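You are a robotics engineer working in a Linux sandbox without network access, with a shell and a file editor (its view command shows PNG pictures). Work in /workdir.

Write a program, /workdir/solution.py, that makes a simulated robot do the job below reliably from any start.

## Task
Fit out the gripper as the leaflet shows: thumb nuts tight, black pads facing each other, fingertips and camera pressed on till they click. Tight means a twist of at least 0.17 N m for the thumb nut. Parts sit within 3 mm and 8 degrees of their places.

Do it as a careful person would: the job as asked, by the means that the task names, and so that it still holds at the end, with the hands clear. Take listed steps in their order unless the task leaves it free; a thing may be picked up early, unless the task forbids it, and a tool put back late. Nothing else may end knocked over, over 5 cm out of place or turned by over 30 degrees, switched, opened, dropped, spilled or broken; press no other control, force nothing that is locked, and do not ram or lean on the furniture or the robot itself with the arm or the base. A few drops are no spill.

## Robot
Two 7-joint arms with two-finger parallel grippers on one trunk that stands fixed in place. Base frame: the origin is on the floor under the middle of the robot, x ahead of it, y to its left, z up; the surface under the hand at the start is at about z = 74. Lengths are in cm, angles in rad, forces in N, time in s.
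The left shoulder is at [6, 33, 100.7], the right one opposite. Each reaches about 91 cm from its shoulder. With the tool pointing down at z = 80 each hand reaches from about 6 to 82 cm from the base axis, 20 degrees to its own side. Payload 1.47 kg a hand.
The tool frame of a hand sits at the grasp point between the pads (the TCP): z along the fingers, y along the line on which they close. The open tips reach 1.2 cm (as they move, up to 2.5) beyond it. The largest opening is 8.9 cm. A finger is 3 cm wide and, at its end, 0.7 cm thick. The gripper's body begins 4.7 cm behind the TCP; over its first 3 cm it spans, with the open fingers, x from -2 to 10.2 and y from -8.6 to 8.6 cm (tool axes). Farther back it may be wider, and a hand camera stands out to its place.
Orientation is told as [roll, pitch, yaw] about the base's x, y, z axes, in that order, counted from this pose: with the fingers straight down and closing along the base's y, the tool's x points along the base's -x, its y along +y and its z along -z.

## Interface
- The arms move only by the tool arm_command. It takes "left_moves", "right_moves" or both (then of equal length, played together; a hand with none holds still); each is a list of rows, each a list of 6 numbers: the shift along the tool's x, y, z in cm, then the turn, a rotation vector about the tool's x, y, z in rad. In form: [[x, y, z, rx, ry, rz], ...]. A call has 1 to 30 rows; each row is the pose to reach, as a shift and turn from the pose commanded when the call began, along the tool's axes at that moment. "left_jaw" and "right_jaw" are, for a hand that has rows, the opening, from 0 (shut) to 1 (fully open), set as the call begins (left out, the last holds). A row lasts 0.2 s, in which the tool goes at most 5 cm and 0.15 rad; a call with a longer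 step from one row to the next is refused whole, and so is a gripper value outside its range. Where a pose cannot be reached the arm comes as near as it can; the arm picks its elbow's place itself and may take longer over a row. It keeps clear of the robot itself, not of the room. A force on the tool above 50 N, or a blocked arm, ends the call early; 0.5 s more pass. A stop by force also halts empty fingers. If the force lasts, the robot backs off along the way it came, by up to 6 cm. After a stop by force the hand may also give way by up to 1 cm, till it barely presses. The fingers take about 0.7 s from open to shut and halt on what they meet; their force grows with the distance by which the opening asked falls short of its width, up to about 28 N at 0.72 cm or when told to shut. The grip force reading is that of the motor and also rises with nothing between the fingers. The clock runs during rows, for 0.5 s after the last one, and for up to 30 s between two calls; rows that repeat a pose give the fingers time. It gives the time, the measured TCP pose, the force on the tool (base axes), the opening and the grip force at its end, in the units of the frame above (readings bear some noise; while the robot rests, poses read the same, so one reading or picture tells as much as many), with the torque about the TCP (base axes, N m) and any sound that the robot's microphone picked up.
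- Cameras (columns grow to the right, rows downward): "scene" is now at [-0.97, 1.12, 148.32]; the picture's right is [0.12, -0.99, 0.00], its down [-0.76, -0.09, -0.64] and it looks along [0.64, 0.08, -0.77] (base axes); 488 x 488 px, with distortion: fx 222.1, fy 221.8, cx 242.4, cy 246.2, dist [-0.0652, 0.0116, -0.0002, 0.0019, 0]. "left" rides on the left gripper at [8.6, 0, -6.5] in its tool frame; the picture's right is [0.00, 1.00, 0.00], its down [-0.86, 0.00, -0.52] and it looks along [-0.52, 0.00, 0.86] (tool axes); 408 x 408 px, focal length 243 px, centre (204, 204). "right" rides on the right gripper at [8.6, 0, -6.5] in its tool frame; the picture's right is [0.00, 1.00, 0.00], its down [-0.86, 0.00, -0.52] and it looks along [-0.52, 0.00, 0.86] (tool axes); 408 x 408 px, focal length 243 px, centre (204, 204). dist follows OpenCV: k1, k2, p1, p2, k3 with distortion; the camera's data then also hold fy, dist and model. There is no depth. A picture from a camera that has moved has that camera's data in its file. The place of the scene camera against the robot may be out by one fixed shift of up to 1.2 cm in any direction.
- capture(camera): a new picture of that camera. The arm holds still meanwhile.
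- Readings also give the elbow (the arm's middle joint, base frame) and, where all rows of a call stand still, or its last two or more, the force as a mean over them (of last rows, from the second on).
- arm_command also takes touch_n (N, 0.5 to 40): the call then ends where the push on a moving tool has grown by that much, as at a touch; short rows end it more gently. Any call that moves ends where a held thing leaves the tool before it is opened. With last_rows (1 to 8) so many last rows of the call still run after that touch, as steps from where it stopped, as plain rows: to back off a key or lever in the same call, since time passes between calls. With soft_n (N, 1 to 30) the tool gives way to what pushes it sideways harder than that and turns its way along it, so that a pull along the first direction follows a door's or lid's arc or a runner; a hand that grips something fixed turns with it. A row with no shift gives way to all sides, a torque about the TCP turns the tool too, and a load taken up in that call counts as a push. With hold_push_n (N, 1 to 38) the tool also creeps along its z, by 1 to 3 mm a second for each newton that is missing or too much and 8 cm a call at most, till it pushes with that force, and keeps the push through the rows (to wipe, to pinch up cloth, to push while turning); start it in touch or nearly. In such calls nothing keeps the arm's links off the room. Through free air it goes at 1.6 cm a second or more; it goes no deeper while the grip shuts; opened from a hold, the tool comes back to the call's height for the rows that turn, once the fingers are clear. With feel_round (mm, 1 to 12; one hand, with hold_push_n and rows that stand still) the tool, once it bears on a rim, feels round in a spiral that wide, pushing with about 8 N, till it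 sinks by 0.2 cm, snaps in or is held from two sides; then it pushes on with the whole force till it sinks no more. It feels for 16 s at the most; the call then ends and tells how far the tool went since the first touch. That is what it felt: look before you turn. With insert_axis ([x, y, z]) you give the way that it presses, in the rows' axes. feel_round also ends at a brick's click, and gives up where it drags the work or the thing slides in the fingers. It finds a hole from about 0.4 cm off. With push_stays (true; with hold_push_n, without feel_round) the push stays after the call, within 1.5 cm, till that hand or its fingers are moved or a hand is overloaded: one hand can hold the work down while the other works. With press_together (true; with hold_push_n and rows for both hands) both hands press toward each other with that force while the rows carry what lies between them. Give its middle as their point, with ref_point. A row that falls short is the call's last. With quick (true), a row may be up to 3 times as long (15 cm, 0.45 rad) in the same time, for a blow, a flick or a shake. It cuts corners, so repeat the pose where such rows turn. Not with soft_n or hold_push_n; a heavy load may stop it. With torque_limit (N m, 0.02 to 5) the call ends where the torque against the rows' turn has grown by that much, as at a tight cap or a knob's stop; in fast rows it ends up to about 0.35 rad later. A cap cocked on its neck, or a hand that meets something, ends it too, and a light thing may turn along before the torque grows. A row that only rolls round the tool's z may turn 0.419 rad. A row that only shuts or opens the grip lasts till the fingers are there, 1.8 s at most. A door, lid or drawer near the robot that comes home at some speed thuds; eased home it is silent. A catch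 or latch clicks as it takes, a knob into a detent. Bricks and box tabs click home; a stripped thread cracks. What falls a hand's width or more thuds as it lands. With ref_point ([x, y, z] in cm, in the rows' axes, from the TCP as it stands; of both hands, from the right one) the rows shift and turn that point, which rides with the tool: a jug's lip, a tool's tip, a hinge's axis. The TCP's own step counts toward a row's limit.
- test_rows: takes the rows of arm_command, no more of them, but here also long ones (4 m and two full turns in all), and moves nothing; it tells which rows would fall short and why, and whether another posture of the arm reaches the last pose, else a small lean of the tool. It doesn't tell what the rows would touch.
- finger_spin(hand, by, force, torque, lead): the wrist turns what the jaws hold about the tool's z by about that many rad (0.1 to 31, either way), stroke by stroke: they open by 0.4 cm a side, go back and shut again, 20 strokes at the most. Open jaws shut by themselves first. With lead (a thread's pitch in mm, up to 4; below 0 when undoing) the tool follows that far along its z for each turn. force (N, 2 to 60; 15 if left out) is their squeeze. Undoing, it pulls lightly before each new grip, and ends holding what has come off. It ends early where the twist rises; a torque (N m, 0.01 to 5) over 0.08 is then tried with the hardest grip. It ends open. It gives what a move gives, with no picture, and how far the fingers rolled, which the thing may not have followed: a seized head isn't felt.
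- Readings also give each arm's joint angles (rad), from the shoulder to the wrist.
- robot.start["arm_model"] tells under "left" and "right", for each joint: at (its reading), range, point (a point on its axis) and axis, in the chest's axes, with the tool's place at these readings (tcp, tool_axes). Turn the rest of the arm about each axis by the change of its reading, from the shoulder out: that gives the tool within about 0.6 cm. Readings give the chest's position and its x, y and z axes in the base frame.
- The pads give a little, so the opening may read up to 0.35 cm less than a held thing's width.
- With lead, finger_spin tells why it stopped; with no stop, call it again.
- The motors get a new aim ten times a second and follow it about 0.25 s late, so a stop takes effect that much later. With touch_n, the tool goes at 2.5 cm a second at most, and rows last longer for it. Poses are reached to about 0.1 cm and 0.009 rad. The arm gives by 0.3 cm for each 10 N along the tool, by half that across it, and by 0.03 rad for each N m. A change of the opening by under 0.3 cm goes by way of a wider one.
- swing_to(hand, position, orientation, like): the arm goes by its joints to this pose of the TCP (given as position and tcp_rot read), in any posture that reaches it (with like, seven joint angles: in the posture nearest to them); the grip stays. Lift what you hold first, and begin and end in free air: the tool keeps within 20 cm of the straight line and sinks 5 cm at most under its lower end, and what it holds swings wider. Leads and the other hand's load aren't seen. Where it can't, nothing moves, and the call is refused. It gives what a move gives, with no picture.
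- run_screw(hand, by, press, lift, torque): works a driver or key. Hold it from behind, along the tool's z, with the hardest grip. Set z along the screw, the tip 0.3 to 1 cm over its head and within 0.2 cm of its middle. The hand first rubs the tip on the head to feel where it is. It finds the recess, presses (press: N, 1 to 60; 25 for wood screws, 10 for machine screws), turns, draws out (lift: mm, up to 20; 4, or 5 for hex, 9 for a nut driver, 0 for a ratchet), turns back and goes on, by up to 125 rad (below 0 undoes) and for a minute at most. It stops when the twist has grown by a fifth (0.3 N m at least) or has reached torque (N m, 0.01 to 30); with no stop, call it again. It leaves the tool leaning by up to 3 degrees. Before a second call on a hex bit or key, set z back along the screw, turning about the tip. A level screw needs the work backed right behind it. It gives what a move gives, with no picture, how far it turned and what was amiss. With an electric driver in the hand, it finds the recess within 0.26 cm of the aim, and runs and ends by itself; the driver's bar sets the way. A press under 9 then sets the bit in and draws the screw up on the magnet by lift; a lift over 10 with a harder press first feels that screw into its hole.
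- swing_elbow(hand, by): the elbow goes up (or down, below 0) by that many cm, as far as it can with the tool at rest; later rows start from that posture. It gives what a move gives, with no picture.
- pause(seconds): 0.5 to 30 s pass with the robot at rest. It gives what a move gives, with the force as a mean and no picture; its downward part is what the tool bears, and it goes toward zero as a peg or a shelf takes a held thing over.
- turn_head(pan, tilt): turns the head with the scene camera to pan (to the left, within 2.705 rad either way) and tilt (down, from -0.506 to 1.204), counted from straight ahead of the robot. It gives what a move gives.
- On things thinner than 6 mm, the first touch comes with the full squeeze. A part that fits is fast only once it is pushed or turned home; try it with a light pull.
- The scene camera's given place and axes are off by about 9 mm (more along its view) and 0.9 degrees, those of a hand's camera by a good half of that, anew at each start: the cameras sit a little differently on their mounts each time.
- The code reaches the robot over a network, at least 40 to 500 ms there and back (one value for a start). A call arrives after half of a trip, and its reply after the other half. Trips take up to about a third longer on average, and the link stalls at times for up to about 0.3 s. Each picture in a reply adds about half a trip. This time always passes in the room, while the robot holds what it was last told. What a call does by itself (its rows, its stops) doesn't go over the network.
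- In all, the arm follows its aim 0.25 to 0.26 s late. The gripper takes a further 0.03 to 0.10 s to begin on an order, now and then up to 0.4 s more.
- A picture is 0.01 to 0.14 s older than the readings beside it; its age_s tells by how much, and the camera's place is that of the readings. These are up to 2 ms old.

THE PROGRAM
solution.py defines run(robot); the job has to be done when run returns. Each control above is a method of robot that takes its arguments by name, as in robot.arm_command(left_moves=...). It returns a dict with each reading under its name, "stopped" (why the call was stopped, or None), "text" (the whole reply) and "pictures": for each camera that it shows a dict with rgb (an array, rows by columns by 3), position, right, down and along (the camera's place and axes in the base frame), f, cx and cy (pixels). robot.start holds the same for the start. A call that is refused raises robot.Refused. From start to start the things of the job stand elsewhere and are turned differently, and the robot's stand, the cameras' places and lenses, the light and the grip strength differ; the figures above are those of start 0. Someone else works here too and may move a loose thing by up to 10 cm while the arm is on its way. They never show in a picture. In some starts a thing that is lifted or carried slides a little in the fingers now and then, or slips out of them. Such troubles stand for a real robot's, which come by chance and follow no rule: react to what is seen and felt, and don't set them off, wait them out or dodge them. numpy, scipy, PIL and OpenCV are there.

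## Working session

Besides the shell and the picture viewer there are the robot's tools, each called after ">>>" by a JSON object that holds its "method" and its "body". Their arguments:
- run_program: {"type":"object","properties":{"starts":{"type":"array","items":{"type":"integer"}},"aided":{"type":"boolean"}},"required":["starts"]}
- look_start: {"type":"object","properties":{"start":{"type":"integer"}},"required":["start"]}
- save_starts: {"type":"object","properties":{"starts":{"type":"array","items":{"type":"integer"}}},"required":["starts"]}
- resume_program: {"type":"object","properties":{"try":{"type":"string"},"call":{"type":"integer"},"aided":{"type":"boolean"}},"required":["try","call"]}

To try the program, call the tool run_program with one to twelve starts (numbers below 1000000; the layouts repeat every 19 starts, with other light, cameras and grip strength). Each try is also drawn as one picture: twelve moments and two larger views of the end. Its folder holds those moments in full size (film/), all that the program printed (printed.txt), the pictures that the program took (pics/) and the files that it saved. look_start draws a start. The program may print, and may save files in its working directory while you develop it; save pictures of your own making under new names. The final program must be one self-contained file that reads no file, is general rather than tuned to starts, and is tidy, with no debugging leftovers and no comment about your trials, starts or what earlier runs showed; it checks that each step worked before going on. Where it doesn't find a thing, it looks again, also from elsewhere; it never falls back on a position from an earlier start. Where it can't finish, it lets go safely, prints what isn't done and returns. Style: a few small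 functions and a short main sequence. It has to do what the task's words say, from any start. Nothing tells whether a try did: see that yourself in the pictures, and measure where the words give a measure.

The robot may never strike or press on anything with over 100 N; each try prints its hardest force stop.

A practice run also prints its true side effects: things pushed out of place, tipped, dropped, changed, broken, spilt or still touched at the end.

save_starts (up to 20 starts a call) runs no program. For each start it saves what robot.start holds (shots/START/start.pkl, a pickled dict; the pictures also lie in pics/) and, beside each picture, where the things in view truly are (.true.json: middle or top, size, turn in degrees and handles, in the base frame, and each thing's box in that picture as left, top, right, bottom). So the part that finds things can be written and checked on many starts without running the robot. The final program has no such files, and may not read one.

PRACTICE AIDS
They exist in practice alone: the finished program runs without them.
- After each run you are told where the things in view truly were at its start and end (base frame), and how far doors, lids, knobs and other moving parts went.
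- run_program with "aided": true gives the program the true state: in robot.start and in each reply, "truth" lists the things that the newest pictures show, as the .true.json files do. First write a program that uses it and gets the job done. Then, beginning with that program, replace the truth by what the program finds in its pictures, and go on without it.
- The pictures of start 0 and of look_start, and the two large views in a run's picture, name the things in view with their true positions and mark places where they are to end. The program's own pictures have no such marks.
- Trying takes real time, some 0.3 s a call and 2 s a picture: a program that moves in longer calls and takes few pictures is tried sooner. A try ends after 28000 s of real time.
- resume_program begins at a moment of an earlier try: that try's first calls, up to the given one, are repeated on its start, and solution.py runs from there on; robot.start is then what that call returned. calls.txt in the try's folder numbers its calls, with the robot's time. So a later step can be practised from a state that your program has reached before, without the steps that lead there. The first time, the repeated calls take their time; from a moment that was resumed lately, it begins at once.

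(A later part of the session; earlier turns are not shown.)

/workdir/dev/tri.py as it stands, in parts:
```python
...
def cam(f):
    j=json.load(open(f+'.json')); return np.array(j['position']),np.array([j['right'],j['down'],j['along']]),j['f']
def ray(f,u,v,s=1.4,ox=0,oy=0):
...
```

```bash
cd /workdir; cat > dev/geo.py <<'E'
import cv2
import numpy as np
from scipy.spatial.transform import Rotation


def pose(p=(0, 0, 0), turn=(0, 0, 0)):
    """4x4 pose from a position and a rotation vector."""
    T = np.eye(4)
    T[:3, :3] = cv2.Rodrigues(np.asarray(turn, float))[0]
    T[:3, 3] = p
    return T


def flat(x, y, z, yaw=0.0):
    return pose((x, y, z), (0, 0, yaw))


def inv(T):
    return np.linalg.inv(T)


def apply(T, points):
    return np.asarray(points) @ T[:3, :3].T + T[:3, 3]


def turn_of(T):
    return Rotation.from_matrix(T[:3, :3]).as_rotvec()


def yaw_of(T):
    return np.arctan2(T[1, 0], T[0, 0])


def wrap(angle):
    return (angle + np.pi) % (2 * np.pi) - np.pi


def unit(v):
    return v / (np.linalg.norm(v, axis=-1, keepdims=True) + 1e-12)


class Box:
    def __init__(self, x, y, z, bevel=0.0, seen=True):
        self.lo, self.hi = np.array([x, y, z], float).T
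        self.bevel, self.seen = bevel, seen

    def distance(self, P):
        q = np.maximum(self.lo - P, P - self.hi)
        return np.linalg.norm(np.maximum(q, 0), axis=-1) + np.minimum(q.max(-1), 0)

    def hides(self, P, eye, shrink):
        ray = eye - P + 1e-9
        a, b = (self.lo + shrink - P) / ray, (self.hi - shrink - P) / ray
        near, far = np.minimum(a, b).max(-1), np.maximum(a, b).min(-1)
        return (near < far) & (far > 0) & (near < 1) & (self.hi - self.lo > 2 * shrink).all()

    def edges(self, eye, gap):
        r = self.bevel
        for k in range(3):
            i, j = (k + 1) % 3, (k + 2) % 3
            n = int((self.hi[k] - self.lo[k] - 2 * r) / gap + 0.37)
            for si in (-1, 1):
                for sj in (-1, 1):
                    corner = np.zeros(3)
                    corner[i] = self.hi[i] if si > 0 else self.lo[i]
                    corner[j] = self.hi[j] if sj > 0 else self.lo[j]
                    facing = int(si * (eye[i] - corner[i]) > 0) + int(sj * (eye[j] - corner[j]) > 0)
                    if n < 1 or facing == 0 or (facing == 2 and r > 0.15):
                        continue
                    along, out = np.eye(3)[k], np.eye(3)[i] * si + np.eye(3)[j] * sj
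                    side = unit(out if facing == 2 else np.cross(along, eye - corner))
                    P = np.tile(corner + r * (side * np.sign(side @ out) - out), (n, 1))
                    P[:, k] = self.lo[k] + r + (np.arange(n) + 0.5) / n * (self.hi[k] - self.lo[k] - 2 * r)
                    yield P, np.tile(along, (n, 1))


class Rod:
    """Upright cylinder; with no height it is a ring drawn on a face."""

    def __init__(self, x, y, r, z, bevel=0.0, seen=True):
        self.lo, self.hi = np.array([x - r, y - r, z[0]], float), np.array([x + r, y + r, z[1]], float)
        self.xy, self.r, self.bevel, self.seen = np.array([x, y], float), r, bevel, seen

    def distance(self, P):
        q = np.stack([np.linalg.norm(P[..., :2] - self.xy, axis=-1) - self.r,
                      np.maximum(self.lo[2] - P[..., 2], P[..., 2] - self.hi[2])], -1)
        return np.linalg.norm(np.maximum(q, 0), axis=-1) + np.minimum(q.max(-1), 0)

    def hides(self, P, eye, shrink):
        ray = eye - P + 1e-9
        a, b = (self.lo[2] + shrink - P[:, 2]) / ray[:, 2], (self.hi[2] - shrink - P[:, 2]) / ray[:, 2]
        near, far = np.maximum(np.minimum(a, b), 0), np.minimum(np.maximum(a, b), 1)
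        off = P[:, :2] - self.xy
        t = np.clip(-(off * ray[:, :2]).sum(1) / (ray[:, :2] ** 2).sum(1), near, far)
        miss = np.linalg.norm(off + t[:, None] * ray[:, :2], axis=1)
        return (near < far) & (miss < self.r - shrink) & (self.hi[2] - self.lo[2] > 2 * shrink)

    def edges(self, eye, gap):
        n = max(8, int(2 * np.pi * self.r / gap))
        a = np.arange(n) * 2 * np.pi / n
        out = np.c_[np.cos(a), np.sin(a), np.zeros(n)]
        along = np.c_[-np.sin(a), np.cos(a), np.zeros(n)]
        height = self.hi[2] - self.lo[2]
        for z, up in [(self.hi[2], 1), (self.lo[2], -1)][:2 if height else 1]:
            P = np.r_[self.xy, z] + self.r * out
            both = out + [0, 0, up]
            side = unit(np.cross(along, eye - P))
            side *= np.sign((side * both).sum(1))[:, None]
            crease = (((eye - P) * out).sum(1) > 0) & (up * (eye[2] - z) > 0)
            side[crease] = unit(both[crease])
            yield P + self.bevel * (side - both), along
        n = int((height - 2 * self.bevel) / gap + 0.37)
        away = eye[:2] - self.xy
        if n > 0 and np.linalg.norm(away) > self.r:
            for sign in (-1, 1):
                a = np.arctan2(away[1], away[0]) + sign * np.arccos(self.r / np.linalg.norm(away))
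                P = np.tile(np.r_[self.xy + self.r * np.array([np.cos(a), np.sin(a)]), 0], (n, 1))
                P[:, 2] = self.lo[2] + self.bevel + (np.arange(n) + 0.5) / n * (height - 2 * self.bevel)
                yield P, np.tile([0.0, 0, 1], (n, 1))


def hidden(solids, P, eye, margin=None):
    out = np.zeros(len(P), bool)
    for s in solids:
        out |= s.hides(P, eye, 0.02 + 0.45 * s.bevel if margin is None else -margin)
    return out


def outline(solids, eye, gap):
    """Points on the edges that can be seen from the eye, and the edges' directions."""
    points, tangents = [], []
    for s in solids:
        found = list(s.edges(eye, gap)) if s.seen else []
        if not found:
            continue
        P, D = np.vstack([f[0] for f in found]), np.vstack([f[1] for f in found])
        free = np.ones(len(P), bool)
        if s.hi[2] - s.lo[2] > 0.1:
            for other in solids:
                if other is not s and other.hi[2] - other.lo[2] > 0.1:
                    free &= other.distance(P) > 0.03 + s.bevel
        points.append(P[free])
        tangents.append(D[free])
    P, D = np.vstack(points), np.vstack(tangents)
    keep = ~hidden(solids, P, eye)
    return P[keep], D[keep]


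def jaw_shape(width):
    """How far the finger ends reach beyond the TCP at this opening."""
    return 5.5 * np.sqrt(1 - ((width / 2 - 0.9) / 5.5) ** 2) - 2.99


def jaw_solids(width):
    end, w = jaw_shape(width), width / 2
    solids = []
    for s in (-1, 1):
        for x, y, z in [(1.6, (0, 0.85), (end - 2, end)), (1.6, (0, 1.3), (end - 4, end - 2)),
                        (1.5, (0, 2.6), (end - 5, end - 4)), (1.5, (0, 3.6), (end - 8, end - 5))]:
            solids.append(Box((-x, x), sorted((s * (w + y[0]), s * (w + y[1]))), z))
    return solids + [Box((-2, 2.5), (-8.6, 8.6), (-14, -4.7))]
E
cat > dev/off.py <<'E'
# offline helpers
import json,glob,sys,pickle
sys.path.insert(0,'/workdir/dev')
from geo import *
from scipy.ndimage import map_coordinates
MOUNT=np.eye(4); MOUNT[:3,:3]=np.array([[0,1,0],[-.8567,0,-.5158],[-.5158,0,.8567]]).T; MOUNT[:3,3]=[8.6,0,-6.5]
class V:
    def __init__(s,f,width=8.87):
        j=json.load(open(f[:-4]+'.json')); s.name=f; s.rgb=cv2.imread(f)[...,::-1].copy()
        s.nom=np.eye(4); s.nom[:3,:3]=Rotation.from_matrix(np.array([j['right'],j['down'],j['along']]).T).as_matrix(); s.nom[:3,3]=j['position']
        s.f=j['f']; s.c=np.array([j['cx'],j['cy']])-0.5; s.hand='left' if 'left' in f else 'right'; s.width=width
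        s.tool=s.nom@inv(MOUNT); s.cam=s.nom.copy()
        lab=cv2.cvtColor(s.rgb.astype(np.float32)/255,cv2.COLOR_RGB2Lab); s.lab=cv2.GaussianBlur(lab*np.float32([1,1.5,1.5]),(0,0),0.6)
    def project(s,P,cam=None,k=1):
        Q=apply(inv(s.cam if cam is None else cam),P); return Q[...,:2]/Q[...,2:]*s.f*k+s.c
def sample(img,uv):
    return cv2.remap(img,uv[...,0].astype(np.float32),uv[...,1].astype(np.float32),cv2.INTER_CUBIC,borderMode=cv2.BORDER_REPLICATE)
def measure(v,uv,nrm,reach):
    st=0.5; t=np.arange(-reach-1,reach+1.01,st); tan=nrm[:,::-1]*[-1,1]
    prof=sum(sample(v.lab,uv[:,None]+t[None,:,None]*nrm[:,None]+a*tan[:,None]) for a in (-1,0,1))/3
    g=np.linalg.norm(prof[:,2:]-prof[:,:-2],axis=2); t=t[1:-1]
    pk=(g[:,1:-1]>=g[:,:-2])&(g[:,1:-1]>g[:,2:])
    sc=np.where(pk,np.sqrt(g[:,1:-1])*np.exp(-.5*(t[1:-1]/(0.7*reach))**2),0)
    i=sc.argmax(1)+1; r=np.arange(len(i)); a,b,c=g[r,i-1],g[r,i],g[r,i+1]
    off=t[i]+st*np.clip(.5*(a-c)/(a-2*b+c-1e-9),-.5,.5)
    return off,np.where(sc.max(1)>0,b,0)
def draw(v,items,z=3,crop=None,rot=True):
    im=cv2.resize(v.rgb,None,fx=z,fy=z,interpolation=cv2.INTER_CUBIC); alluv=[]
    for solids,T in items:
        P,D=outline(solids,apply(inv(T),v.cam[:3,3]),0.15); uv=v.project(apply(T,P)); alluv.append(uv)
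        for u in (uv+.5)*z-.5:
            if np.abs(u).max()<1e4: cv2.circle(im,(int(round(u[0]*16)),int(round(u[1]*16))),10,(0,255,255),-1,cv2.LINE_AA,4)
    if crop:
        uv=np.vstack(alluv); c=(uv.min(0)+uv.max(0))/2*z
        im=cv2.getRectSubPix(im,(crop,crop),tuple(float(x) for x in np.clip(c,0,408*z)))
    return np.ascontiguousarray(im[::-1,::-1]) if rot else im
def save(ims,cols,f='/workdir/tmp/a.png'):
    ims=list(ims)
    while len(ims)%cols: ims.append(ims[0]*0)
    cv2.imwrite(f,np.vstack([np.hstack(ims[i:i+cols]) for i in range(0,len(ims),cols)])[...,::-1])
from scipy.optimize import least_squares
def joint(par,free,items,reaches,prior={},gap=0.25,verbose=True):
    """par: dict of values. items: list of (view, fn(par)->(solids,T), occluders fn). camera params are par[hand+str(i)]"""
    def cam(v,p): return v.nom@pose([p.get(v.hand+str(i),0) for i in range(3)],[p.get(v.hand+str(i),0) for i in range(3,6)])
    for reach in reaches:
        J=[];R=[];W=[]
        for v,fn in items:
            v.cam=cam(v,par); solids,T=fn(par); eye=apply(inv(T),v.cam[:3,3])
            P,D=outline(solids,eye,gap); Pw=apply(T,P)
            k=1+par.get('fk',0)
            ok=~hidden(jaw_solids(v.width),apply(inv(v.tool),Pw),apply(inv(v.tool),v.cam[:3,3]),0.25)
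            uv=v.project(Pw,k=k); ok&=(uv>6).all(1)&(uv<[402,385]).all(1)&(apply(inv(v.cam),Pw)[:,2]>2)
            if ok.sum()<5: continue
            P,D,uv=P[ok],D[ok],uv[ok]
            tn=unit(v.project(apply(T,P+0.01*D),k=k)-uv); nrm=tn[:,::-1]*[1,-1]
            off,g=measure(v,uv,nrm,reach)
            allP=np.vstack([e[0] for s in solids if s.seen for e in s.edges(eye,gap)])
            from scipy.spatial import cKDTree
            idx=cKDTree(allP).query(P)[1]
            j=np.zeros((len(P),len(free)))
            for c,n in enumerate(free):
                q=dict(par); q[n]=q.get(n,0)+1e-4; s2,T2=fn(q); P2=P
                if any(np.abs(a.lo-b.lo).max()+np.abs(a.hi-b.hi).max()+abs(a.bevel-b.bevel)>0 for a,b in zip(solids,s2)):
                    a2=np.vstack([e[0] for s in s2 if s.seen for e in s.edges(eye,gap)])
                    if len(a2)==len(allP): P2=a2[idx]
                j[:,c]=((v.project(apply(T2,P2),cam(v,q),1+q.get('fk',0))-uv)*nrm).sum(1)/1e-4
            J.append(j);R.append(off);W.append(np.clip((g-1)/6,0,1))
        J=np.vstack(J);R=np.concatenate(R);W=np.concatenate(W); x=np.zeros(len(free))
        Pr=np.array([1/prior[n][1]**2 if n in prior else 1e-1 for n in free]); x0=np.array([prior[n][0]-par.get(n,0) if n in prior else 0 for n in free])
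        for it in range(10):
            e=R-J@x; w=W/(1+(e/(0.15*reach+0.05))**2)**2/0.5**2
            H=J.T@(J*w[:,None])+np.diag(Pr); x=np.linalg.solve(H,J.T@(w*R)+Pr*x0)
        for n,d in zip(free,x): par[n]=par.get(n,0)+d
    sd=np.sqrt(np.diag(np.linalg.inv(H)))
    for v,fn in items: v.cam=cam(v,par)
    if verbose:
        print('n',len(e),'median |e|',np.median(np.abs(e[W>.5])).round(3),'inl',(np.abs(e[W>.5])<.5).mean().round(2))
        print('  '.join(f'{n}={par[n]:.4f}({s:.3f})' for n,s in zip(free,sd)))
    return par
E
cat > dev/f1.py <<'E'
from off import *
fs=[f for f in sorted(glob.glob('/workdir/runs/005_start16/pics/*_left.png')) if '/000' not in f]
vs=[V(f) for f in fs[:6]]
def stand(p):
    S=[Box((p['bx0'],p['bx1']),(-p['by'],p['by']),(0,p['bz']),0.08),Rod(0,0,p['r1'],(p['bz'],p['z1']),0.03),Rod(0,0,2.4,(p['z1'],p['z2']),seen=False),Rod(0,0,p['r3'],(p['z2'],p['z3']),0.05),
       Rod(p['px'],0,p['pr'],(p['bz'],p['z3']),0.05),Rod(0,p['py'],p['pinr'],(p['z3'],p['pinz']),0.1),Rod(0,-p['py'],p['pinr'],(p['z3'],p['pinz']),0.1)]
    return S,flat(p['x'],p['y'],74,p['yaw'])
par=dict(x=66.8,y=1.67,yaw=0,bx0=-9.55,bx1=4.95,by=9,bz=0.6,r1=3.5,z1=1.0,z2=2.4,r3=3.1,z3=3.4,px=-6.7,pr=.85,py=1.72,pinr=.38,pinz=5.8,left2=0.4,left1=.25)
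items=[(v,stand) for v in vs]
cam=['left%d'%i for i in range(6)]
joint(par,['x','y','yaw']+cam,items,[10,8,6,4])
joint(par,list(dict.fromkeys(list(par)+cam)),items,[6,4,3,2,2,1.5,1.5])
save([draw(v,[stand(par)],2.2,560) for v in vs],3)
pickle.dump(par,open('/workdir/tmp/par.pkl','wb'))
E
cd dev; time python3 f1.py
```

```text
n 3359 median |e| 0.379 inl 0.58
x=66.7892(0.003)  y=1.6281(0.004)  yaw=0.0006(0.001)  left0=-0.2707(0.011)  left1=0.2254(0.009)  left2=-0.0828(0.004)  left3=-0.0026(0.000)  left4=0.0004(0.001)  left5=0.0004(0.001)
n 3389 median |e| 0.136 inl 0.85
x=66.7744(0.009)  y=1.6465(0.005)  yaw=0.0006(0.001)  bx0=-9.5621(0.027)  bx1=5.0245(0.014)  by=9.0694(0.024)  bz=0.8288(0.017)  r1=3.6206(0.011)  z1=1.4944(0.018)  z2=3.0012(0.026)  r3=3.1658(0.009)  z3=3.9219(0.013)  px=-6.6451(0.020)  pr=0.8906(0.005)  py=1.7122(0.007)  pinr=0.3971(0.004)  pinz=5.9729(0.022)  left2=-0.4617(0.052)  left1=0.3174(0.013)  left0=-0.2253(0.011)  left3=-0.0033(0.000)  left4=-0.0013(0.001)  left5=0.0001(0.001)
real	0m2.503s
user	0m3.063s
sys	0m0.177s
```

View /workdir/tmp/a.png

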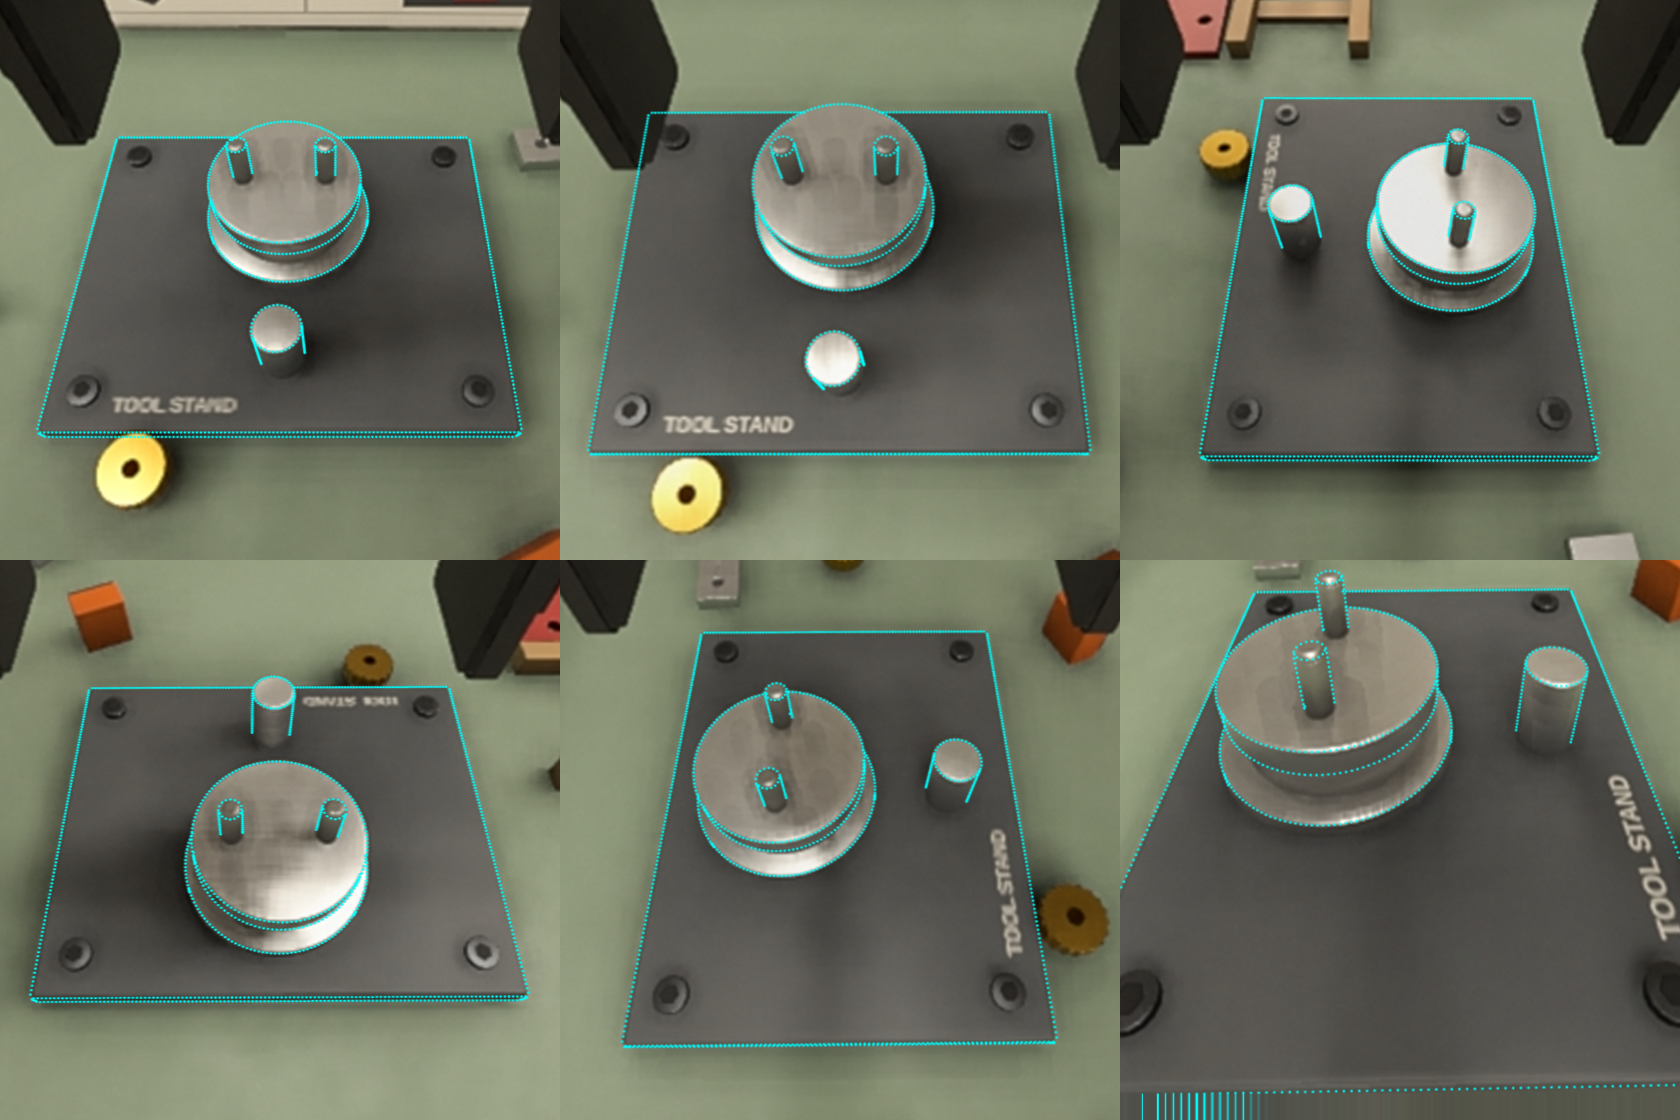

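```bash
cd /workdir/dev; cat > f2.py <<'E'
from off import *
ims=[]
def stand(p):
    S=[Box((-9.5,5),(-9,9),(0,.8),0.08),Rod(0,0,3.6,(.8,1.5),0.03),Rod(0,0,2.4,(1.5,3),seen=False),Rod(0,0,3.15,(3,3.95),0.05),
       Rod(-6.6,0,.9,(.8,3.95),0.05),Rod(0,1.7,.4,(3.95,6),0.1),Rod(0,-1.7,.4,(3.95,6),0.1)]
    return S,flat(p['x'],p['y'],74,p['yaw'])
out={}
for s in range(19):
    vs=[V(f'/workdir/shots/{s}/pics/000_{h}.png') for h in ('left','right')]
    best=(0,)
    G=[]
    for v in vs:
        l=cv2.GaussianBlur(v.lab,(0,0),2); gx=cv2.Sobel(l,-1,1,0)/8; gy=cv2.Sobel(l,-1,0,1)/8; G.append((gx,gy))
    X,Y=np.meshgrid(np.arange(56,80,.5),np.arange(-15,22,.5)); X=X.ravel();Y=Y.ravel()
    for yaw in np.arange(-.35,.36,.05):
        tot=0
        for v,(gx,gy) in zip(vs,G):
            S,T=stand(dict(x=67,y=4,yaw=yaw)); P,D=outline(S,apply(inv(T),v.cam[:3,3]),1.0)
            W=apply(T,P)[None]+np.c_[X-67,Y-4,0*X][:,None]; uv=v.project(W); tn=unit(v.project(W+.01*D@T[:3,:3].T)-uv)
            ok=((uv>0)&(uv<407)).all(-1); i=np.clip(uv.round().astype(int),0,407)
            g=np.linalg.norm(gx[i[...,1],i[...,0]]*tn[...,1:]-gy[i[...,1],i[...,0]]*tn[...,:1],axis=-1)
            tot=tot+(np.minimum(g,3)*ok).sum(1)
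        k=tot.argmax()
        if tot[k]>best[0]: best=(tot[k],X[k],Y[k],yaw)
    par=dict(x=best[1],y=best[2],yaw=best[3])
    joint(par,['x','y','yaw'],[(v,stand) for v in vs],[6,4,4],gap=.5,verbose=False)
    T=stand(par)[1]; out[s]=par
    nl,nr=apply(T,[0,6.3,0]),apply(T,[0,-6.3,0]); d=lambda p,y:round(float(np.hypot(p[0]-6,p[1]-y)),1)
    j=json.load(open(f'/workdir/shots/{s}/pics/000_left.json'));j2=json.load(open(f'/workdir/shots/{s}/pics/000_right.json'))
    print(s,round(par['x'],1),round(par['y'],1),round(np.degrees(par['yaw']),1),'centre L,R',d(T[:3,3],33),d(T[:3,3],-33),'nutL',d(nl,33),d(nl,-33),'nutR',d(nr,33),d(nr,-33),j['f'],j2['f'],vs[0].rgb.shape)
    ims.append(cv2.resize(draw(vs[0],[stand(par)],1),None,fx=.8,fy=.8))
save(ims,5); pickle.dump(out,open('/workdir/tmp/stands.pkl','wb'))
E
time python3 f2.py
```

```text
0 67.8 11.5 0.0 centre L,R 65.5 76.2 nutL 63.7 80.0 nutR 67.8 72.7 242.7 242.7 (408, 408, 3)
1 67.3 10.8 0.8 centre L,R 65.2 75.4 nutL 63.3 79.1 nutR 67.7 72.0 242.7 242.7 (408, 408, 3)
2 71.9 6.0 0.4 centre L,R 71.2 76.6 nutL 69.1 80.0 nutR 73.9 73.7 242.7 242.7 (408, 408, 3)
3 67.9 6.8 0.2 centre L,R 67.2 73.6 nutL 65.0 77.2 nutR 69.9 70.4 242.7 242.7 (408, 408, 3)
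4 66.6 11.9 0.5 centre L,R 64.2 75.4 nutL 62.3 79.3 nutR 66.6 71.9 242.7 242.7 (408, 408, 3)
5 66.3 11.5 0.5 centre L,R 64.0 74.9 nutL 62.1 78.8 nutR 66.4 71.4 242.7 242.7 (408, 408, 3)
6 66.5 6.8 0.0 centre L,R 66.0 72.5 nutL 63.7 76.1 nutR 68.7 69.2 242.7 242.7 (408, 408, 3)
7 66.5 11.2 -0.1 centre L,R 64.3 74.9 nutL 62.4 78.8 nutR 66.7 71.4 242.7 242.7 (408, 408, 3)
8 72.3 1.5 -0.7 centre L,R 73.4 74.7 nutL 71.0 77.9 nutR 76.2 71.9 242.7 242.7 (408, 408, 3)
9 66.6 2.1 -0.6 centre L,R 68.0 70.0 nutL 65.5 73.4 nutR 71.1 67.0 242.7 242.7 (408, 408, 3)
10 66.3 1.3 -0.3 centre L,R 68.1 69.4 nutL 65.4 72.7 nutR 71.2 66.4 242.7 242.7 (408, 408, 3)
11 66.4 10.5 -0.4 centre L,R 64.5 74.4 nutL 62.6 78.3 nutR 66.9 70.9 242.7 242.7 (408, 408, 3)
12 66.9 6.7 0.4 centre L,R 66.4 72.7 nutL 64.1 76.3 nutR 69.1 69.5 242.7 242.7 (408, 408, 3)
13 67.2 12.0 0.4 centre L,R 64.7 75.9 nutL 62.9 79.8 nutR 67.0 72.4 242.7 242.7 (408, 408, 3)
14 71.3 6.5 -0.2 centre L,R 70.5 76.3 nutL 68.4 79.8 nutR 73.1 73.3 242.7 242.7 (408, 408, 3)
15 66.6 11.6 0.2 centre L,R 64.2 75.2 nutL 62.4 79.1 nutR 66.6 71.7 242.7 242.7 (408, 408, 3)
16 66.2 1.2 -0.3 centre L,R 68.1 69.2 nutL 65.4 72.6 nutR 71.2 66.3 242.7 242.7 (408, 408, 3)
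17 66.2 11.7 0.1 centre L,R 63.9 75.0 nutL 62.1 78.9 nutR 66.3 71.5 242.7 242.7 (408, 408, 3)
18 65.9 1.8 0.3 centre L,R 67.6 69.3 nutL 64.9 72.7 nutR 70.7 66.4 242.7 242.7 (408, 408, 3)
real	1m10.607s
user	1m6.899s
sys	0m2.415s
```

View /workdir/tmp/a.png

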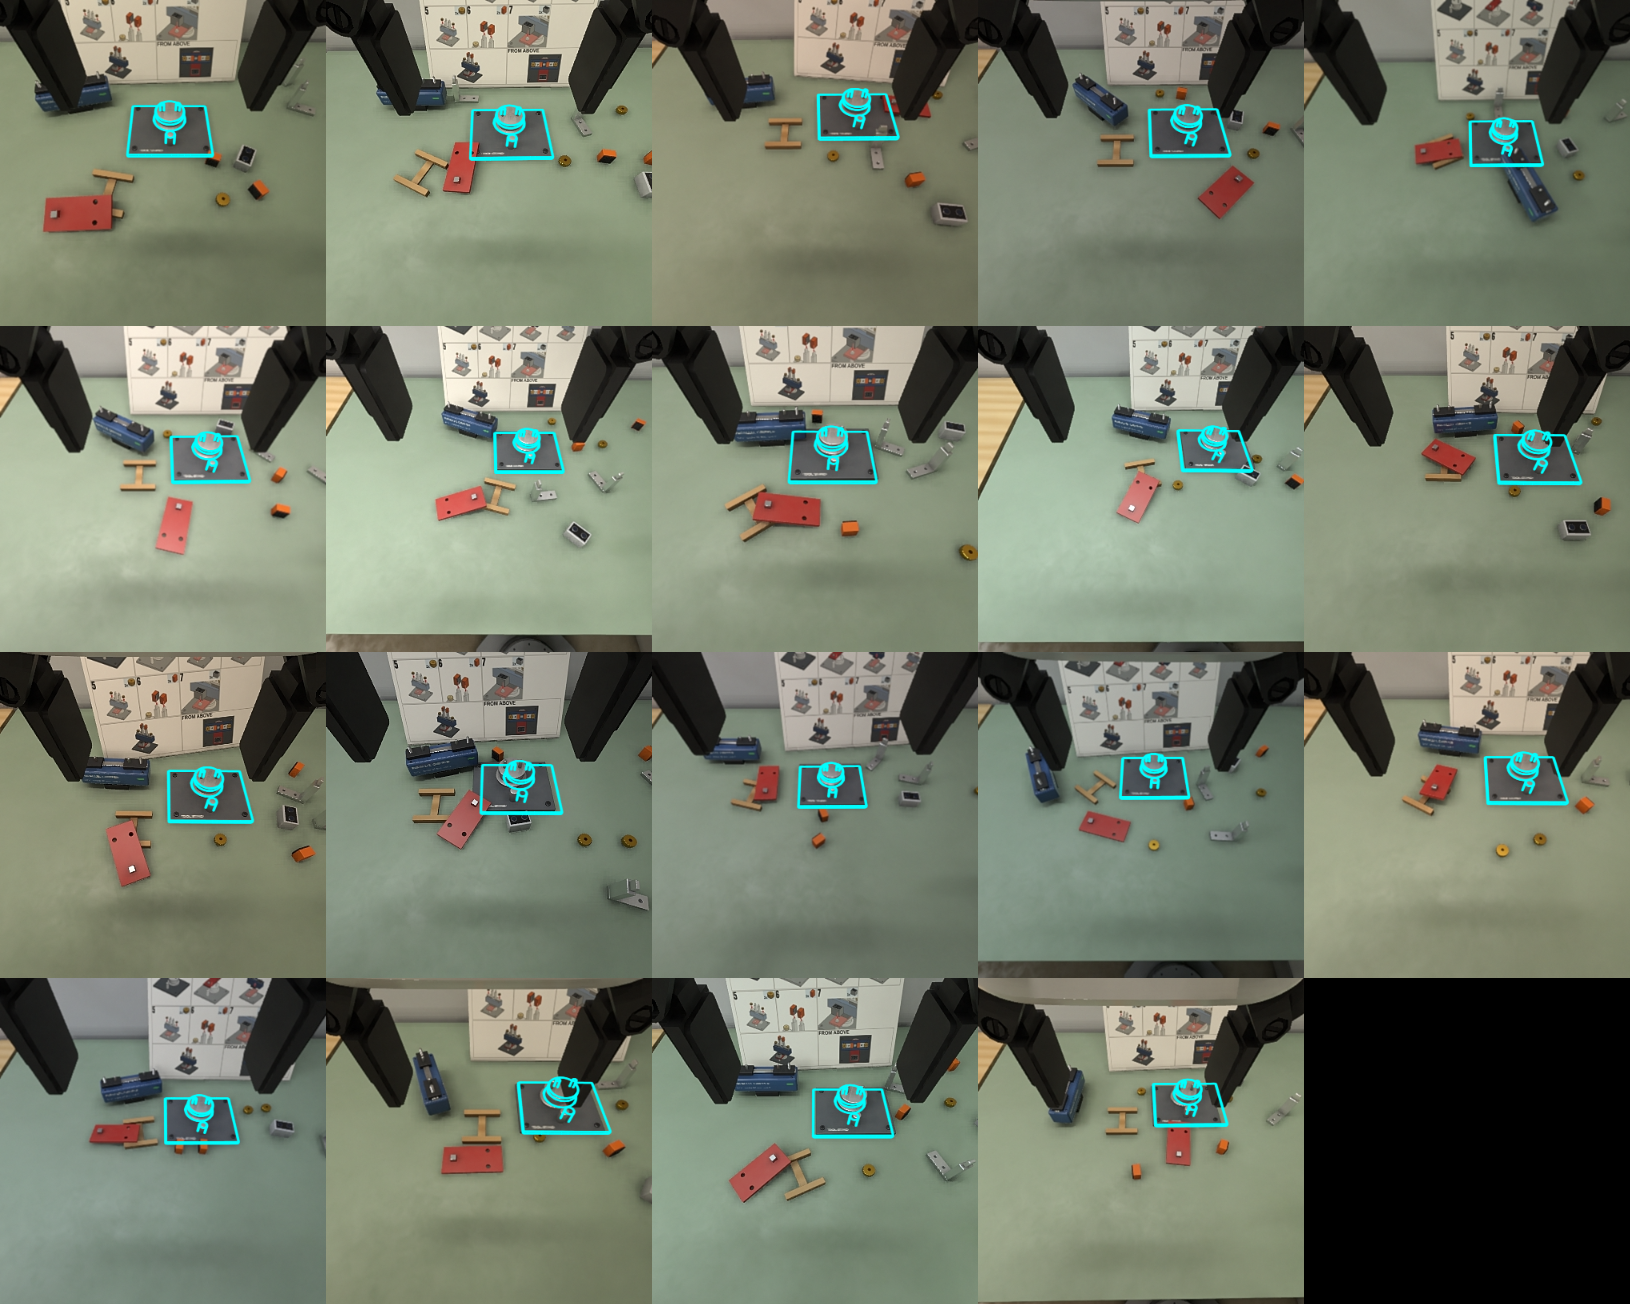

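```bash
cd /workdir/dev; python3 - <<'E'
from off import *
d=pickle.load(open('/workdir/shots/16/start.pkl','rb'))
for h in ('left','right'):
    m=d['arm_model'][h]; P=np.array(m['point']); A=np.array(m['axis'])
    print(h,np.linalg.norm(P[3]-P[1]),np.linalg.norm(P[5]-P[3]),P[6]-P[5],np.array(m['tcp'])-P[5], np.arccos(unit(P[5]-P[3])@A[4]), m['at'])
for s in (16,0,2,8):
  d=pickle.load(open(f'/workdir/shots/{s}/start.pkl','rb')); p=d['pictures']['scene']
  im=p['rgb'].astype(int); g=((im[...,1]-im[...,0])>3)&((im[...,1]-im[...,2])>6)
  from scipy.ndimage import label,binary_opening
  lab,n=label(binary_opening(g,iterations=2)); g=lab==np.bincount(lab[lab>0]).argmax()
  v,u=np.nonzero(g); K=np.array([[p['f'],0,p['cx']],[0,p['fy'],p['cy']],[0,0,1]])
  x=cv2.undistortPoints(np.c_[u,v].astype(float)[:,None],K,np.array(p['dist']))[:,0]
  r=np.c_[x,np.ones(len(x))]@np.array([p['right'],p['down'],p['along']]); W=p['position']+r*((74-p['position'][2])/r[:,2:])
  print(s,np.percentile(W[:,0],[.3,99.9]),np.percentile(W[:,1],[.1,99.7]))
E
cat > mot.py <<'E'


DOWN = np.diag([-1.0, 1.0, -1.0, 1.0])
UPPER_ARM, FOREARM, FOREARM_BEND = 29.77, 35.12, 0.2226
WRIST_OFFSET, WRIST_LENGTH = 7.6, 24.7
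SHOULDER = {"left": np.array([6, 33, 100.7]), "right": np.array([6, -33, 100.7])}
SIDE = {"left": 1, "right": -1}


def posture(name, T):
    """For tool poses, with the elbow up: the reach to spare and the angle of the last joint."""
    axis = T[..., :3, 2]
    root = T[..., :3, 3] - WRIST_LENGTH * axis - SHOULDER[name]
    fore = unit(root * [1, 1, 0])
    for _ in range(4):
        out = unit(fore - (fore * axis).sum(-1, keepdims=True) * axis)
        wrist = root - WRIST_OFFSET * out
        span = np.linalg.norm(wrist, axis=-1)
        bend = np.arccos(np.clip((span ** 2 + FOREARM ** 2 - UPPER_ARM ** 2) / (2 * span * FOREARM), -1, 1))
        rise = (np.arcsin(wrist[..., 2] / span) - bend + FOREARM_BEND)[..., None]
        fore = unit(wrist * [1, 1, 0]) * np.cos(rise) + np.sin(rise) * [0, 0, 1]
    roll = np.arctan2((T[..., :3, 1] * out).sum(-1), (T[..., :3, 0] * out).sum(-1))
    return UPPER_ARM + FOREARM - span, roll


def tool_pose(p, spin, lean=(0, 0)):
    """Tool pointing down, spun about the vertical, then leant by a level rotation vector."""
    return pose(p, (*lean, 0)) @ pose(turn=(0, 0, spin)) @ DOWN


def spin_and_lean(T):
    axis = np.cross([0, 0, -1], T[:3, 2])
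    lean = unit(axis) * np.arctan2(np.linalg.norm(axis), -T[2, 2])
    return yaw_of(pose(turn=-lean) @ T @ DOWN), lean[:2]
E
python3 - <<'E'
import re,sys
sys.path.insert(0,'/workdir/dev')
exec(open('/workdir/dev/geo.py').read()+open('/workdir/dev/mot.py').read())
for l in open('/workdir/runs/005_start16/printed.txt'):
    if re.match('(stand|plate|body|tip|cam|nut) (left|right)',l):
        a=[eval(x) for x in re.findall(r'\[[^\]]*\]',l)[1:]]; h=l.split()[1]
        T=np.eye(4); T[:3,:3]=Rotation.from_euler('xyz',a[1]).as_matrix(); T[:3,3]=a[0]; T=T@DOWN
        m,r=posture(h,T); print(h,round(m,2),round(r,2),a[2][6],'q3',a[2][2],'q4',a[2][3])
E
```

```text
left 29.76490718950758 35.11886530057599 [ 6.8  -3.39 -9.7 ] [  6.8   -3.39 -24.68] 2.919100518988077 [0.6833, -0.26389, -0.25115, 2.16351, -0.06877, 1.23482, -2.67856]
right 29.770389651464086 35.11623840903236 [ 5.72  5.02 -9.7 ] [  5.73   5.02 -24.68] 0.222454817266927 [1.40569, -0.55868, -0.82275, 2.11813, -0.40369, 1.43658, -2.41868]
16 [22.09877211 94.17977165] [-42.37542101  56.22286522]
0 [19.22058496 99.97953684] [-50.35966612  70.36251739]
left 6.29 -2.61 -2.667 q3 -0.166 q4 1.292
left 0.08 -2.62 -2.681 q3 -0.099 q4 0.49
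left 3.34 -1.03 -1.168 q3 -0.407 q4 1.04
left 2.62 0.5 0.288 q3 -0.635 q4 0.948
left 5.47 2.05 1.712 q3 -0.922 q4 1.19
left 10.1 1.84 1.415 q3 -0.768 q4 1.47
left 25.06 1.84 1.382 q3 -1.148 q4 2.192
left 25.44 0.28 0.014 q3 -0.86 q4 2.234
left 25.2 -1.3 -1.473 q3 -0.628 q4 2.229
left 24.8 -2.86 -2.967 q3 -0.405 q4 2.217
left 11.08 -2.93 -3.063 q3 -0.255 q4 1.587
left 8.96 -3.1 -3.061 q3 0.112 q4 1.466
left 0.14 -2.92 -2.934 q3 0.093 q4 0.529
left 7.45 -1.15 -1.222 q3 -0.19 q4 1.37
left -0.05 -1.15 -1.03 q3 -0.316 q4 0.428
left -0.08 -1.15 -1.03 q3 -0.314 q4 0.428
left -0.03 -0.9 -0.81 q3 -0.37 q4 0.445
left 13.83 1.55 1.173 q3 -0.501 q4 1.679
right 17.58 2.65 -2.974 q3 -0.7 q4 1.894
right 18.15 -2.47 -3.056 q3 1.752 q4 1.831
right 18.13 -2.46 -3.06 q3 1.751 q4 1.829
right 17.61 -2.46 -3.058 q3 1.819 q4 1.805
right 16.91 -2.46 -3.06 q3 1.857 q4 1.773
right 16.91 -2.46 -3.06 q3 1.857 q4 1.773
right 17.36 -2.45 -3.06 q3 1.906 q4 1.791
right 27.28 2.66 -1.778 q3 1.756 q4 2.19
right 10.11 2.81 -2.19 q3 1.782 q4 1.44
right 10.25 -2.6 -3.056 q3 1.705 q4 1.449Traceback (most recent call last):
  File "<stdin>", line 10, in <module>
ValueError: attempt to get argmax of an empty sequence
```

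```bash
cd /workdir/dev; cat > hand0.py <<'E'


class Hand:
    def __init__(self, robot, name):
        self.robot, self.name = robot, name
        self.read(robot.start)
        self.aim = self.at.copy()

    def read(self, reply):
        self.reply = reply
        self.at = pose(reply[self.name + "_position"]) @ DOWN
        self.at[:3, :3] = Rotation.from_euler("xyz", reply[self.name + "_tcp_rot"]).as_matrix() @ DOWN[:3, :3]
        self.width = reply[self.name + "_gripper_width"]
        self.force = np.array(reply[self.name + "_force"])
        self.joints = reply[self.name + "_joint angles"]

    def send(self, poses, width=None, **options):
        for k in range(0, len(poses), 20):
            steps = [inv(self.aim) @ T for T in poses[k:k + 20]]
            options[self.name + "_moves"] = [[float(x) for x in np.r_[S[:3, 3], turn_of(S)]] for S in steps]
            if width is not None:
                options[self.name + "_jaw"] = float(np.clip(width / 8.89, 0, 1))
            self.read(self.robot.arm_command(**options))
            self.aim = poses[k:k + 20][-1]
            if self.reply["stopped"] or "out of reach" in self.reply["text"]:
                self.aim = self.at.copy()
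                return False
        return True

    def go(self, T, step=4.0, **kw):
        ok=self.send(line(self.name, self.aim, T, step), **kw)
        if not ok: print('   !!', self.reply['stopped'], [l for l in self.reply['text'].split('\n') if 'reach' in l])
        return ok

    def settle(self, T, n=3):
        for _ in range(n):
            E = T @ inv(self.at)
            print('   err', (T[:3,3]-self.at[:3,3]).round(2), turn_of(E).round(4))
            self.send([E @ self.aim])
        print('   end', (T[:3,3]-self.at[:3,3]).round(2), turn_of(T @ inv(self.at)).round(4))


def line(name, A, B, step=4.0):
    """Poses from A to B, spinning the way round that the last joint allows."""
    (spin_a, lean_a), (spin_b, lean_b) = spin_and_lean(A), spin_and_lean(B)
    roll = posture(name, B)[1] - posture(name, A)[1]
    spin = roll + wrap(spin_b - spin_a - roll)
    turn = abs(spin) + np.linalg.norm(lean_b - lean_a)
    n = int(max(np.linalg.norm(B[:3, 3] - A[:3, 3]) / step, turn / 0.14)) + 1
    return [tool_pose(A[:3, 3] + t * (B[:3, 3] - A[:3, 3]), spin_a + t * spin, lean_a + t * (lean_b - lean_a))
            for t in np.arange(1, n + 1) / n]


def view_pose(target, dist, spin, pitch):
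    T = pose(turn=(0, 0, spin)) @ pose(turn=(0, 0.542 - pitch, 0)) @ DOWN
    T[:3, 3] = np.array(target) - T[:3, :3] @ (np.array([-.5158, 0, .8567]) * dist + [8.6, 0, -6.5])
    return T
E
cat > e2.py <<'E'
def run(robot):
    L=Hand(robot,'left'); R=Hand(robot,'right')
    for A in (L,R):
        r=robot.swing_elbow(hand=A.name,by=30); A.read(r); print(r['stopped'],A.joints,r[A.name+'_elbow'],r['time'], r['text'].split('\n')[-5:])
    P=0.542
    def tour(A,name,tgt,views,zsafe=92):
        for d,yaw,pitch in views:
            T=view_pose(tgt,d,yaw,pitch); m,roll=posture(A.name,T)
            if m<0.3 or abs(roll)>2.9: print('skip',name,d,yaw,pitch,m,roll); continue
            if abs(roll-posture(A.name,A.aim)[1])>1.9 or np.linalg.norm(T[:2,3]-A.aim[:2,3])>8:
                U=A.aim.copy(); U[2,3]=max(U[2,3],zsafe); A.go(U); U=T.copy(); U[2,3]=max(U[2,3],zsafe); A.go(U)
            A.go(T)
            print(name,A.name,round(m,1),round(roll,2),A.joints,A.reply[A.name+'_elbow'])
            robot.capture(camera=A.name)
    L.go(tool_pose([48,12,88],0.3))
    for spin in (0.0,1.57):
        L.go(tool_pose([48,12,88],spin+3.14))
        R.go(view_pose([48,12,90],24,1.57-6.28,1.3))
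        for w in (8.89,5,2.4,0):
            L.send([L.aim]*3,width=w); print('width',w,L.width,L.reply['left_finger_force'])
            robot.capture(camera='right')
            if spin==0: robot.capture(camera='left')
    L.go(tool_pose([40,30,100],3.14),width=8.89)
    L.settle(L.aim.copy())
    R.go(tool_pose([50,-10,92],1.57))
    tour(R,'stand',[64,1.6,77],[(21,1.57,P),(17,1.57,0.95),(21,3.0,P),(21,-1.57,P),(19,0,0.95),(21,0,P)])
    R.settle(R.aim.copy())
    tour(R,'tip',[52.9,-7.4,75.5],[(13,0.4,P),(14,0.4,0.9),(13,-1.1,P),(13,-2.7,P),(14,-2.7,0.9),(13,2.0,P),(14,2.0,1.0)],85)
    tour(R,'cam',[44.7,-12.2,75.5],[(13,2.4,P),(14,2.4,1.0),(13,-2.2,P),(14,-2.2,1.0),(13,-0.66,P),(13,0.5,P)],85)
    tour(R,'nut',[64.7,-13.5,75],[(17,0,P),(16,-1.0,1.0),(16,2.0,0.7)],88)
    tour(R,'finger',[57.3,-29.8,77],[(17,1.81,P),(17,1.81,1.0),(17,3.38,P),(17,3.38,1.0),(17,-1.33,P),(17,-0.6,1.0),(17,0.2,1.0)],88)
    R.go(tool_pose([40,-25,100],0))
E
cat geo.py mot.py hand0.py e2.py > ../solution.py
```

```text
(no output)
```

>>> {"method": "run_program", "body": {"starts": [16], "aided": true}}

```text
start 16: the program ran to its end; ended at 146 s after 109 calls; force stops 0; side effects: none; picture: runs/006_start16/film.png
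truly, at the start (base frame, cm): camera plate middle [51.1, 20.2, 74.8], turned -178.0 degrees; gripper body middle [68.9, 30.3, 78.1], turned -160.0 degrees; gripper finger middle [71.6, -13.0, 77.6], turned 95.0 degrees; gripper finger middle [57.3, -29.8, 77.6], turned -76.0 degrees; thumb nut middle [56.0, 6.6, 74.7], turned 111.0 degrees; fingertip middle [46.8, -24.1, 75.4], turned 157.0 degrees; thumb nut middle [64.7, -13.5, 74.7], turned -42.0 degrees; fingertip middle [52.9, -7.4, 75.4], turned 24.0 degrees; wrist camera middle [44.7, -12.2, 75.4], turned -38.0 degrees; plate rest middle [58.8, 18.5, 74.7], turned -90.0 degrees
truly, at the end (base frame, cm): camera plate middle [51.1, 20.2, 74.8], turned -178.0 degrees; gripper body middle [68.9, 30.3, 78.1], turned -160.0 degrees; gripper finger middle [71.6, -13.0, 77.6], turned 95.0 degrees; gripper finger middle [57.3, -29.8, 77.6], turned -76.0 degrees; thumb nut middle [56.0, 6.6, 74.7], turned 111.0 degrees; fingertip middle [46.8, -24.1, 75.4], turned 157.0 degrees; thumb nut middle [64.7, -13.5, 74.7], turned -42.0 degrees; fingertip middle [52.9, -7.4, 75.4], turned 24.0 degrees; wrist camera middle [44.7, -12.2, 75.4], turned -38.0 degrees; plate rest middle [58.8, 18.5, 74.7], turned -90.0 degrees
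-22.46, 114.14]
stand right 16.4 2.35 [0.058, 0.59, 0.663, 1.794, -0.948, 0.717, -1.874] [25.58, -28.5, 122.71]
stand right 5.5 2.59 [0.094, 0.86, 0.763, 1.216, -0.579, 1.281, -2.304] [30.07, -27.34, 116.86]
   err [ 0.12  0.15 -0.07] [ 0.002 -0.002 -0.   ]
   err [ 0.01 -0.05  0.04] [ 0.003 -0.    -0.   ]
   err [-0.03  0.    0.05] [-0.005  0.    -0.   ]
   end [-0.05 -0.01  0.05] [ 0.004 -0.    -0.   ]
skip tip 13 0.4 0.542 16.993550357725823 3.045354379543463
skip tip 14 0.4 0.9 27.79933248834864 2.981689728462924
tip right 18.9 1.58 [-0.122, 0.534, 0.635, 1.95, -0.435, 0.803, -1.285] [24.95, -32.35, 123.65]
tip right 20.8 -0.06 [0.161, 0.41, 0.356, 2.049, -0.208, 0.716, 0.206] [21.65, -28.64, 125.62]
tip right 9.0 -0.05 [0.25, 0.73, 0.33, 1.461, -0.19, 1.347, 0.173] [28.25, -25.49, 119.33]
tip right 18.7 -1.68 [0.49, 0.442, 0.045, 1.963, -0.033, 0.74, 1.703] [21.22, -24.79, 124.58]
tip right 18.3 -1.27 [0.105, 0.476, 0.239, 1.932, 0.466, 0.855, 1.136] [23.83, -29.73, 124.23]
cam right 28.9 -1.28 [0.297, 0.169, 0.239, 2.377, -0.07, 0.6, 1.333] [15.34, -28.75, 128.63]
cam right 22.6 -0.89 [0.04, 0.33, 0.269, 2.128, 0.379, 0.967, 0.791] [20.19, -31.03, 126.89]
cam right 30.0 0.47 [0.063, 0.15, 0.401, 2.414, -0.099, 0.595, -0.396] [14.92, -30.17, 129.07]
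cam right 16.4 0.33 [0.227, 0.511, 0.405, 1.848, -0.346, 1.29, -0.134] [23.39, -27.0, 124.17]
cam right 27.5 2.03 [-0.258, 0.272, 0.707, 2.314, -0.293, 0.644, -1.815] [17.94, -32.39, 127.82]
skip cam 13 0.5 0.542 26.43672309536138 -3.1350455733851996
nut right 10.3 2.82 [-0.178, 0.747, 0.658, 1.538, -0.501, 1.031, -2.529] [29.17, -33.56, 119.55]
nut right 12.4 1.48 [0.279, 0.665, 0.286, 1.614, -0.773, 1.012, -1.162] [26.66, -25.52, 120.39]
nut right 9.6 -1.37 [0.248, 0.682, 0.012, 1.499, 0.175, 0.998, 1.3] [27.7, -27.2, 120.27]
finger right 20.1 -1.39 [0.19, 0.295, -0.136, 2.028, 0.052, 0.822, 1.356] [19.64, -31.18, 127.26]
finger right 15.9 -1.06 [-0.115, 0.456, -0.061, 1.822, 0.497, 1.114, 0.887] [23.41, -35.21, 125.01]
finger right 20.0 0.18 [-0.009, 0.295, 0.075, 2.023, -0.031, 0.827, -0.152] [19.62, -32.69, 127.25]
finger right 5.2 0.15 [0.066, 0.806, 0.052, 1.208, -0.094, 1.585, -0.103] [30.75, -31.22, 117.23]
finger right 20.2 1.75 [-0.271, 0.309, 0.356, 2.026, -0.15, 0.829, -1.639] [19.66, -34.64, 127.29]
finger right 30.9 2.0 [-0.14, 0.122, 0.298, 2.391, -0.904, 0.443, -1.595] [14.68, -32.9, 129.21]
finger right 34.7 -2.85 [-0.204, 0.073, 0.302, 2.564, 0.463, 0.059, 2.578] [13.21, -32.95, 129.44]
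```

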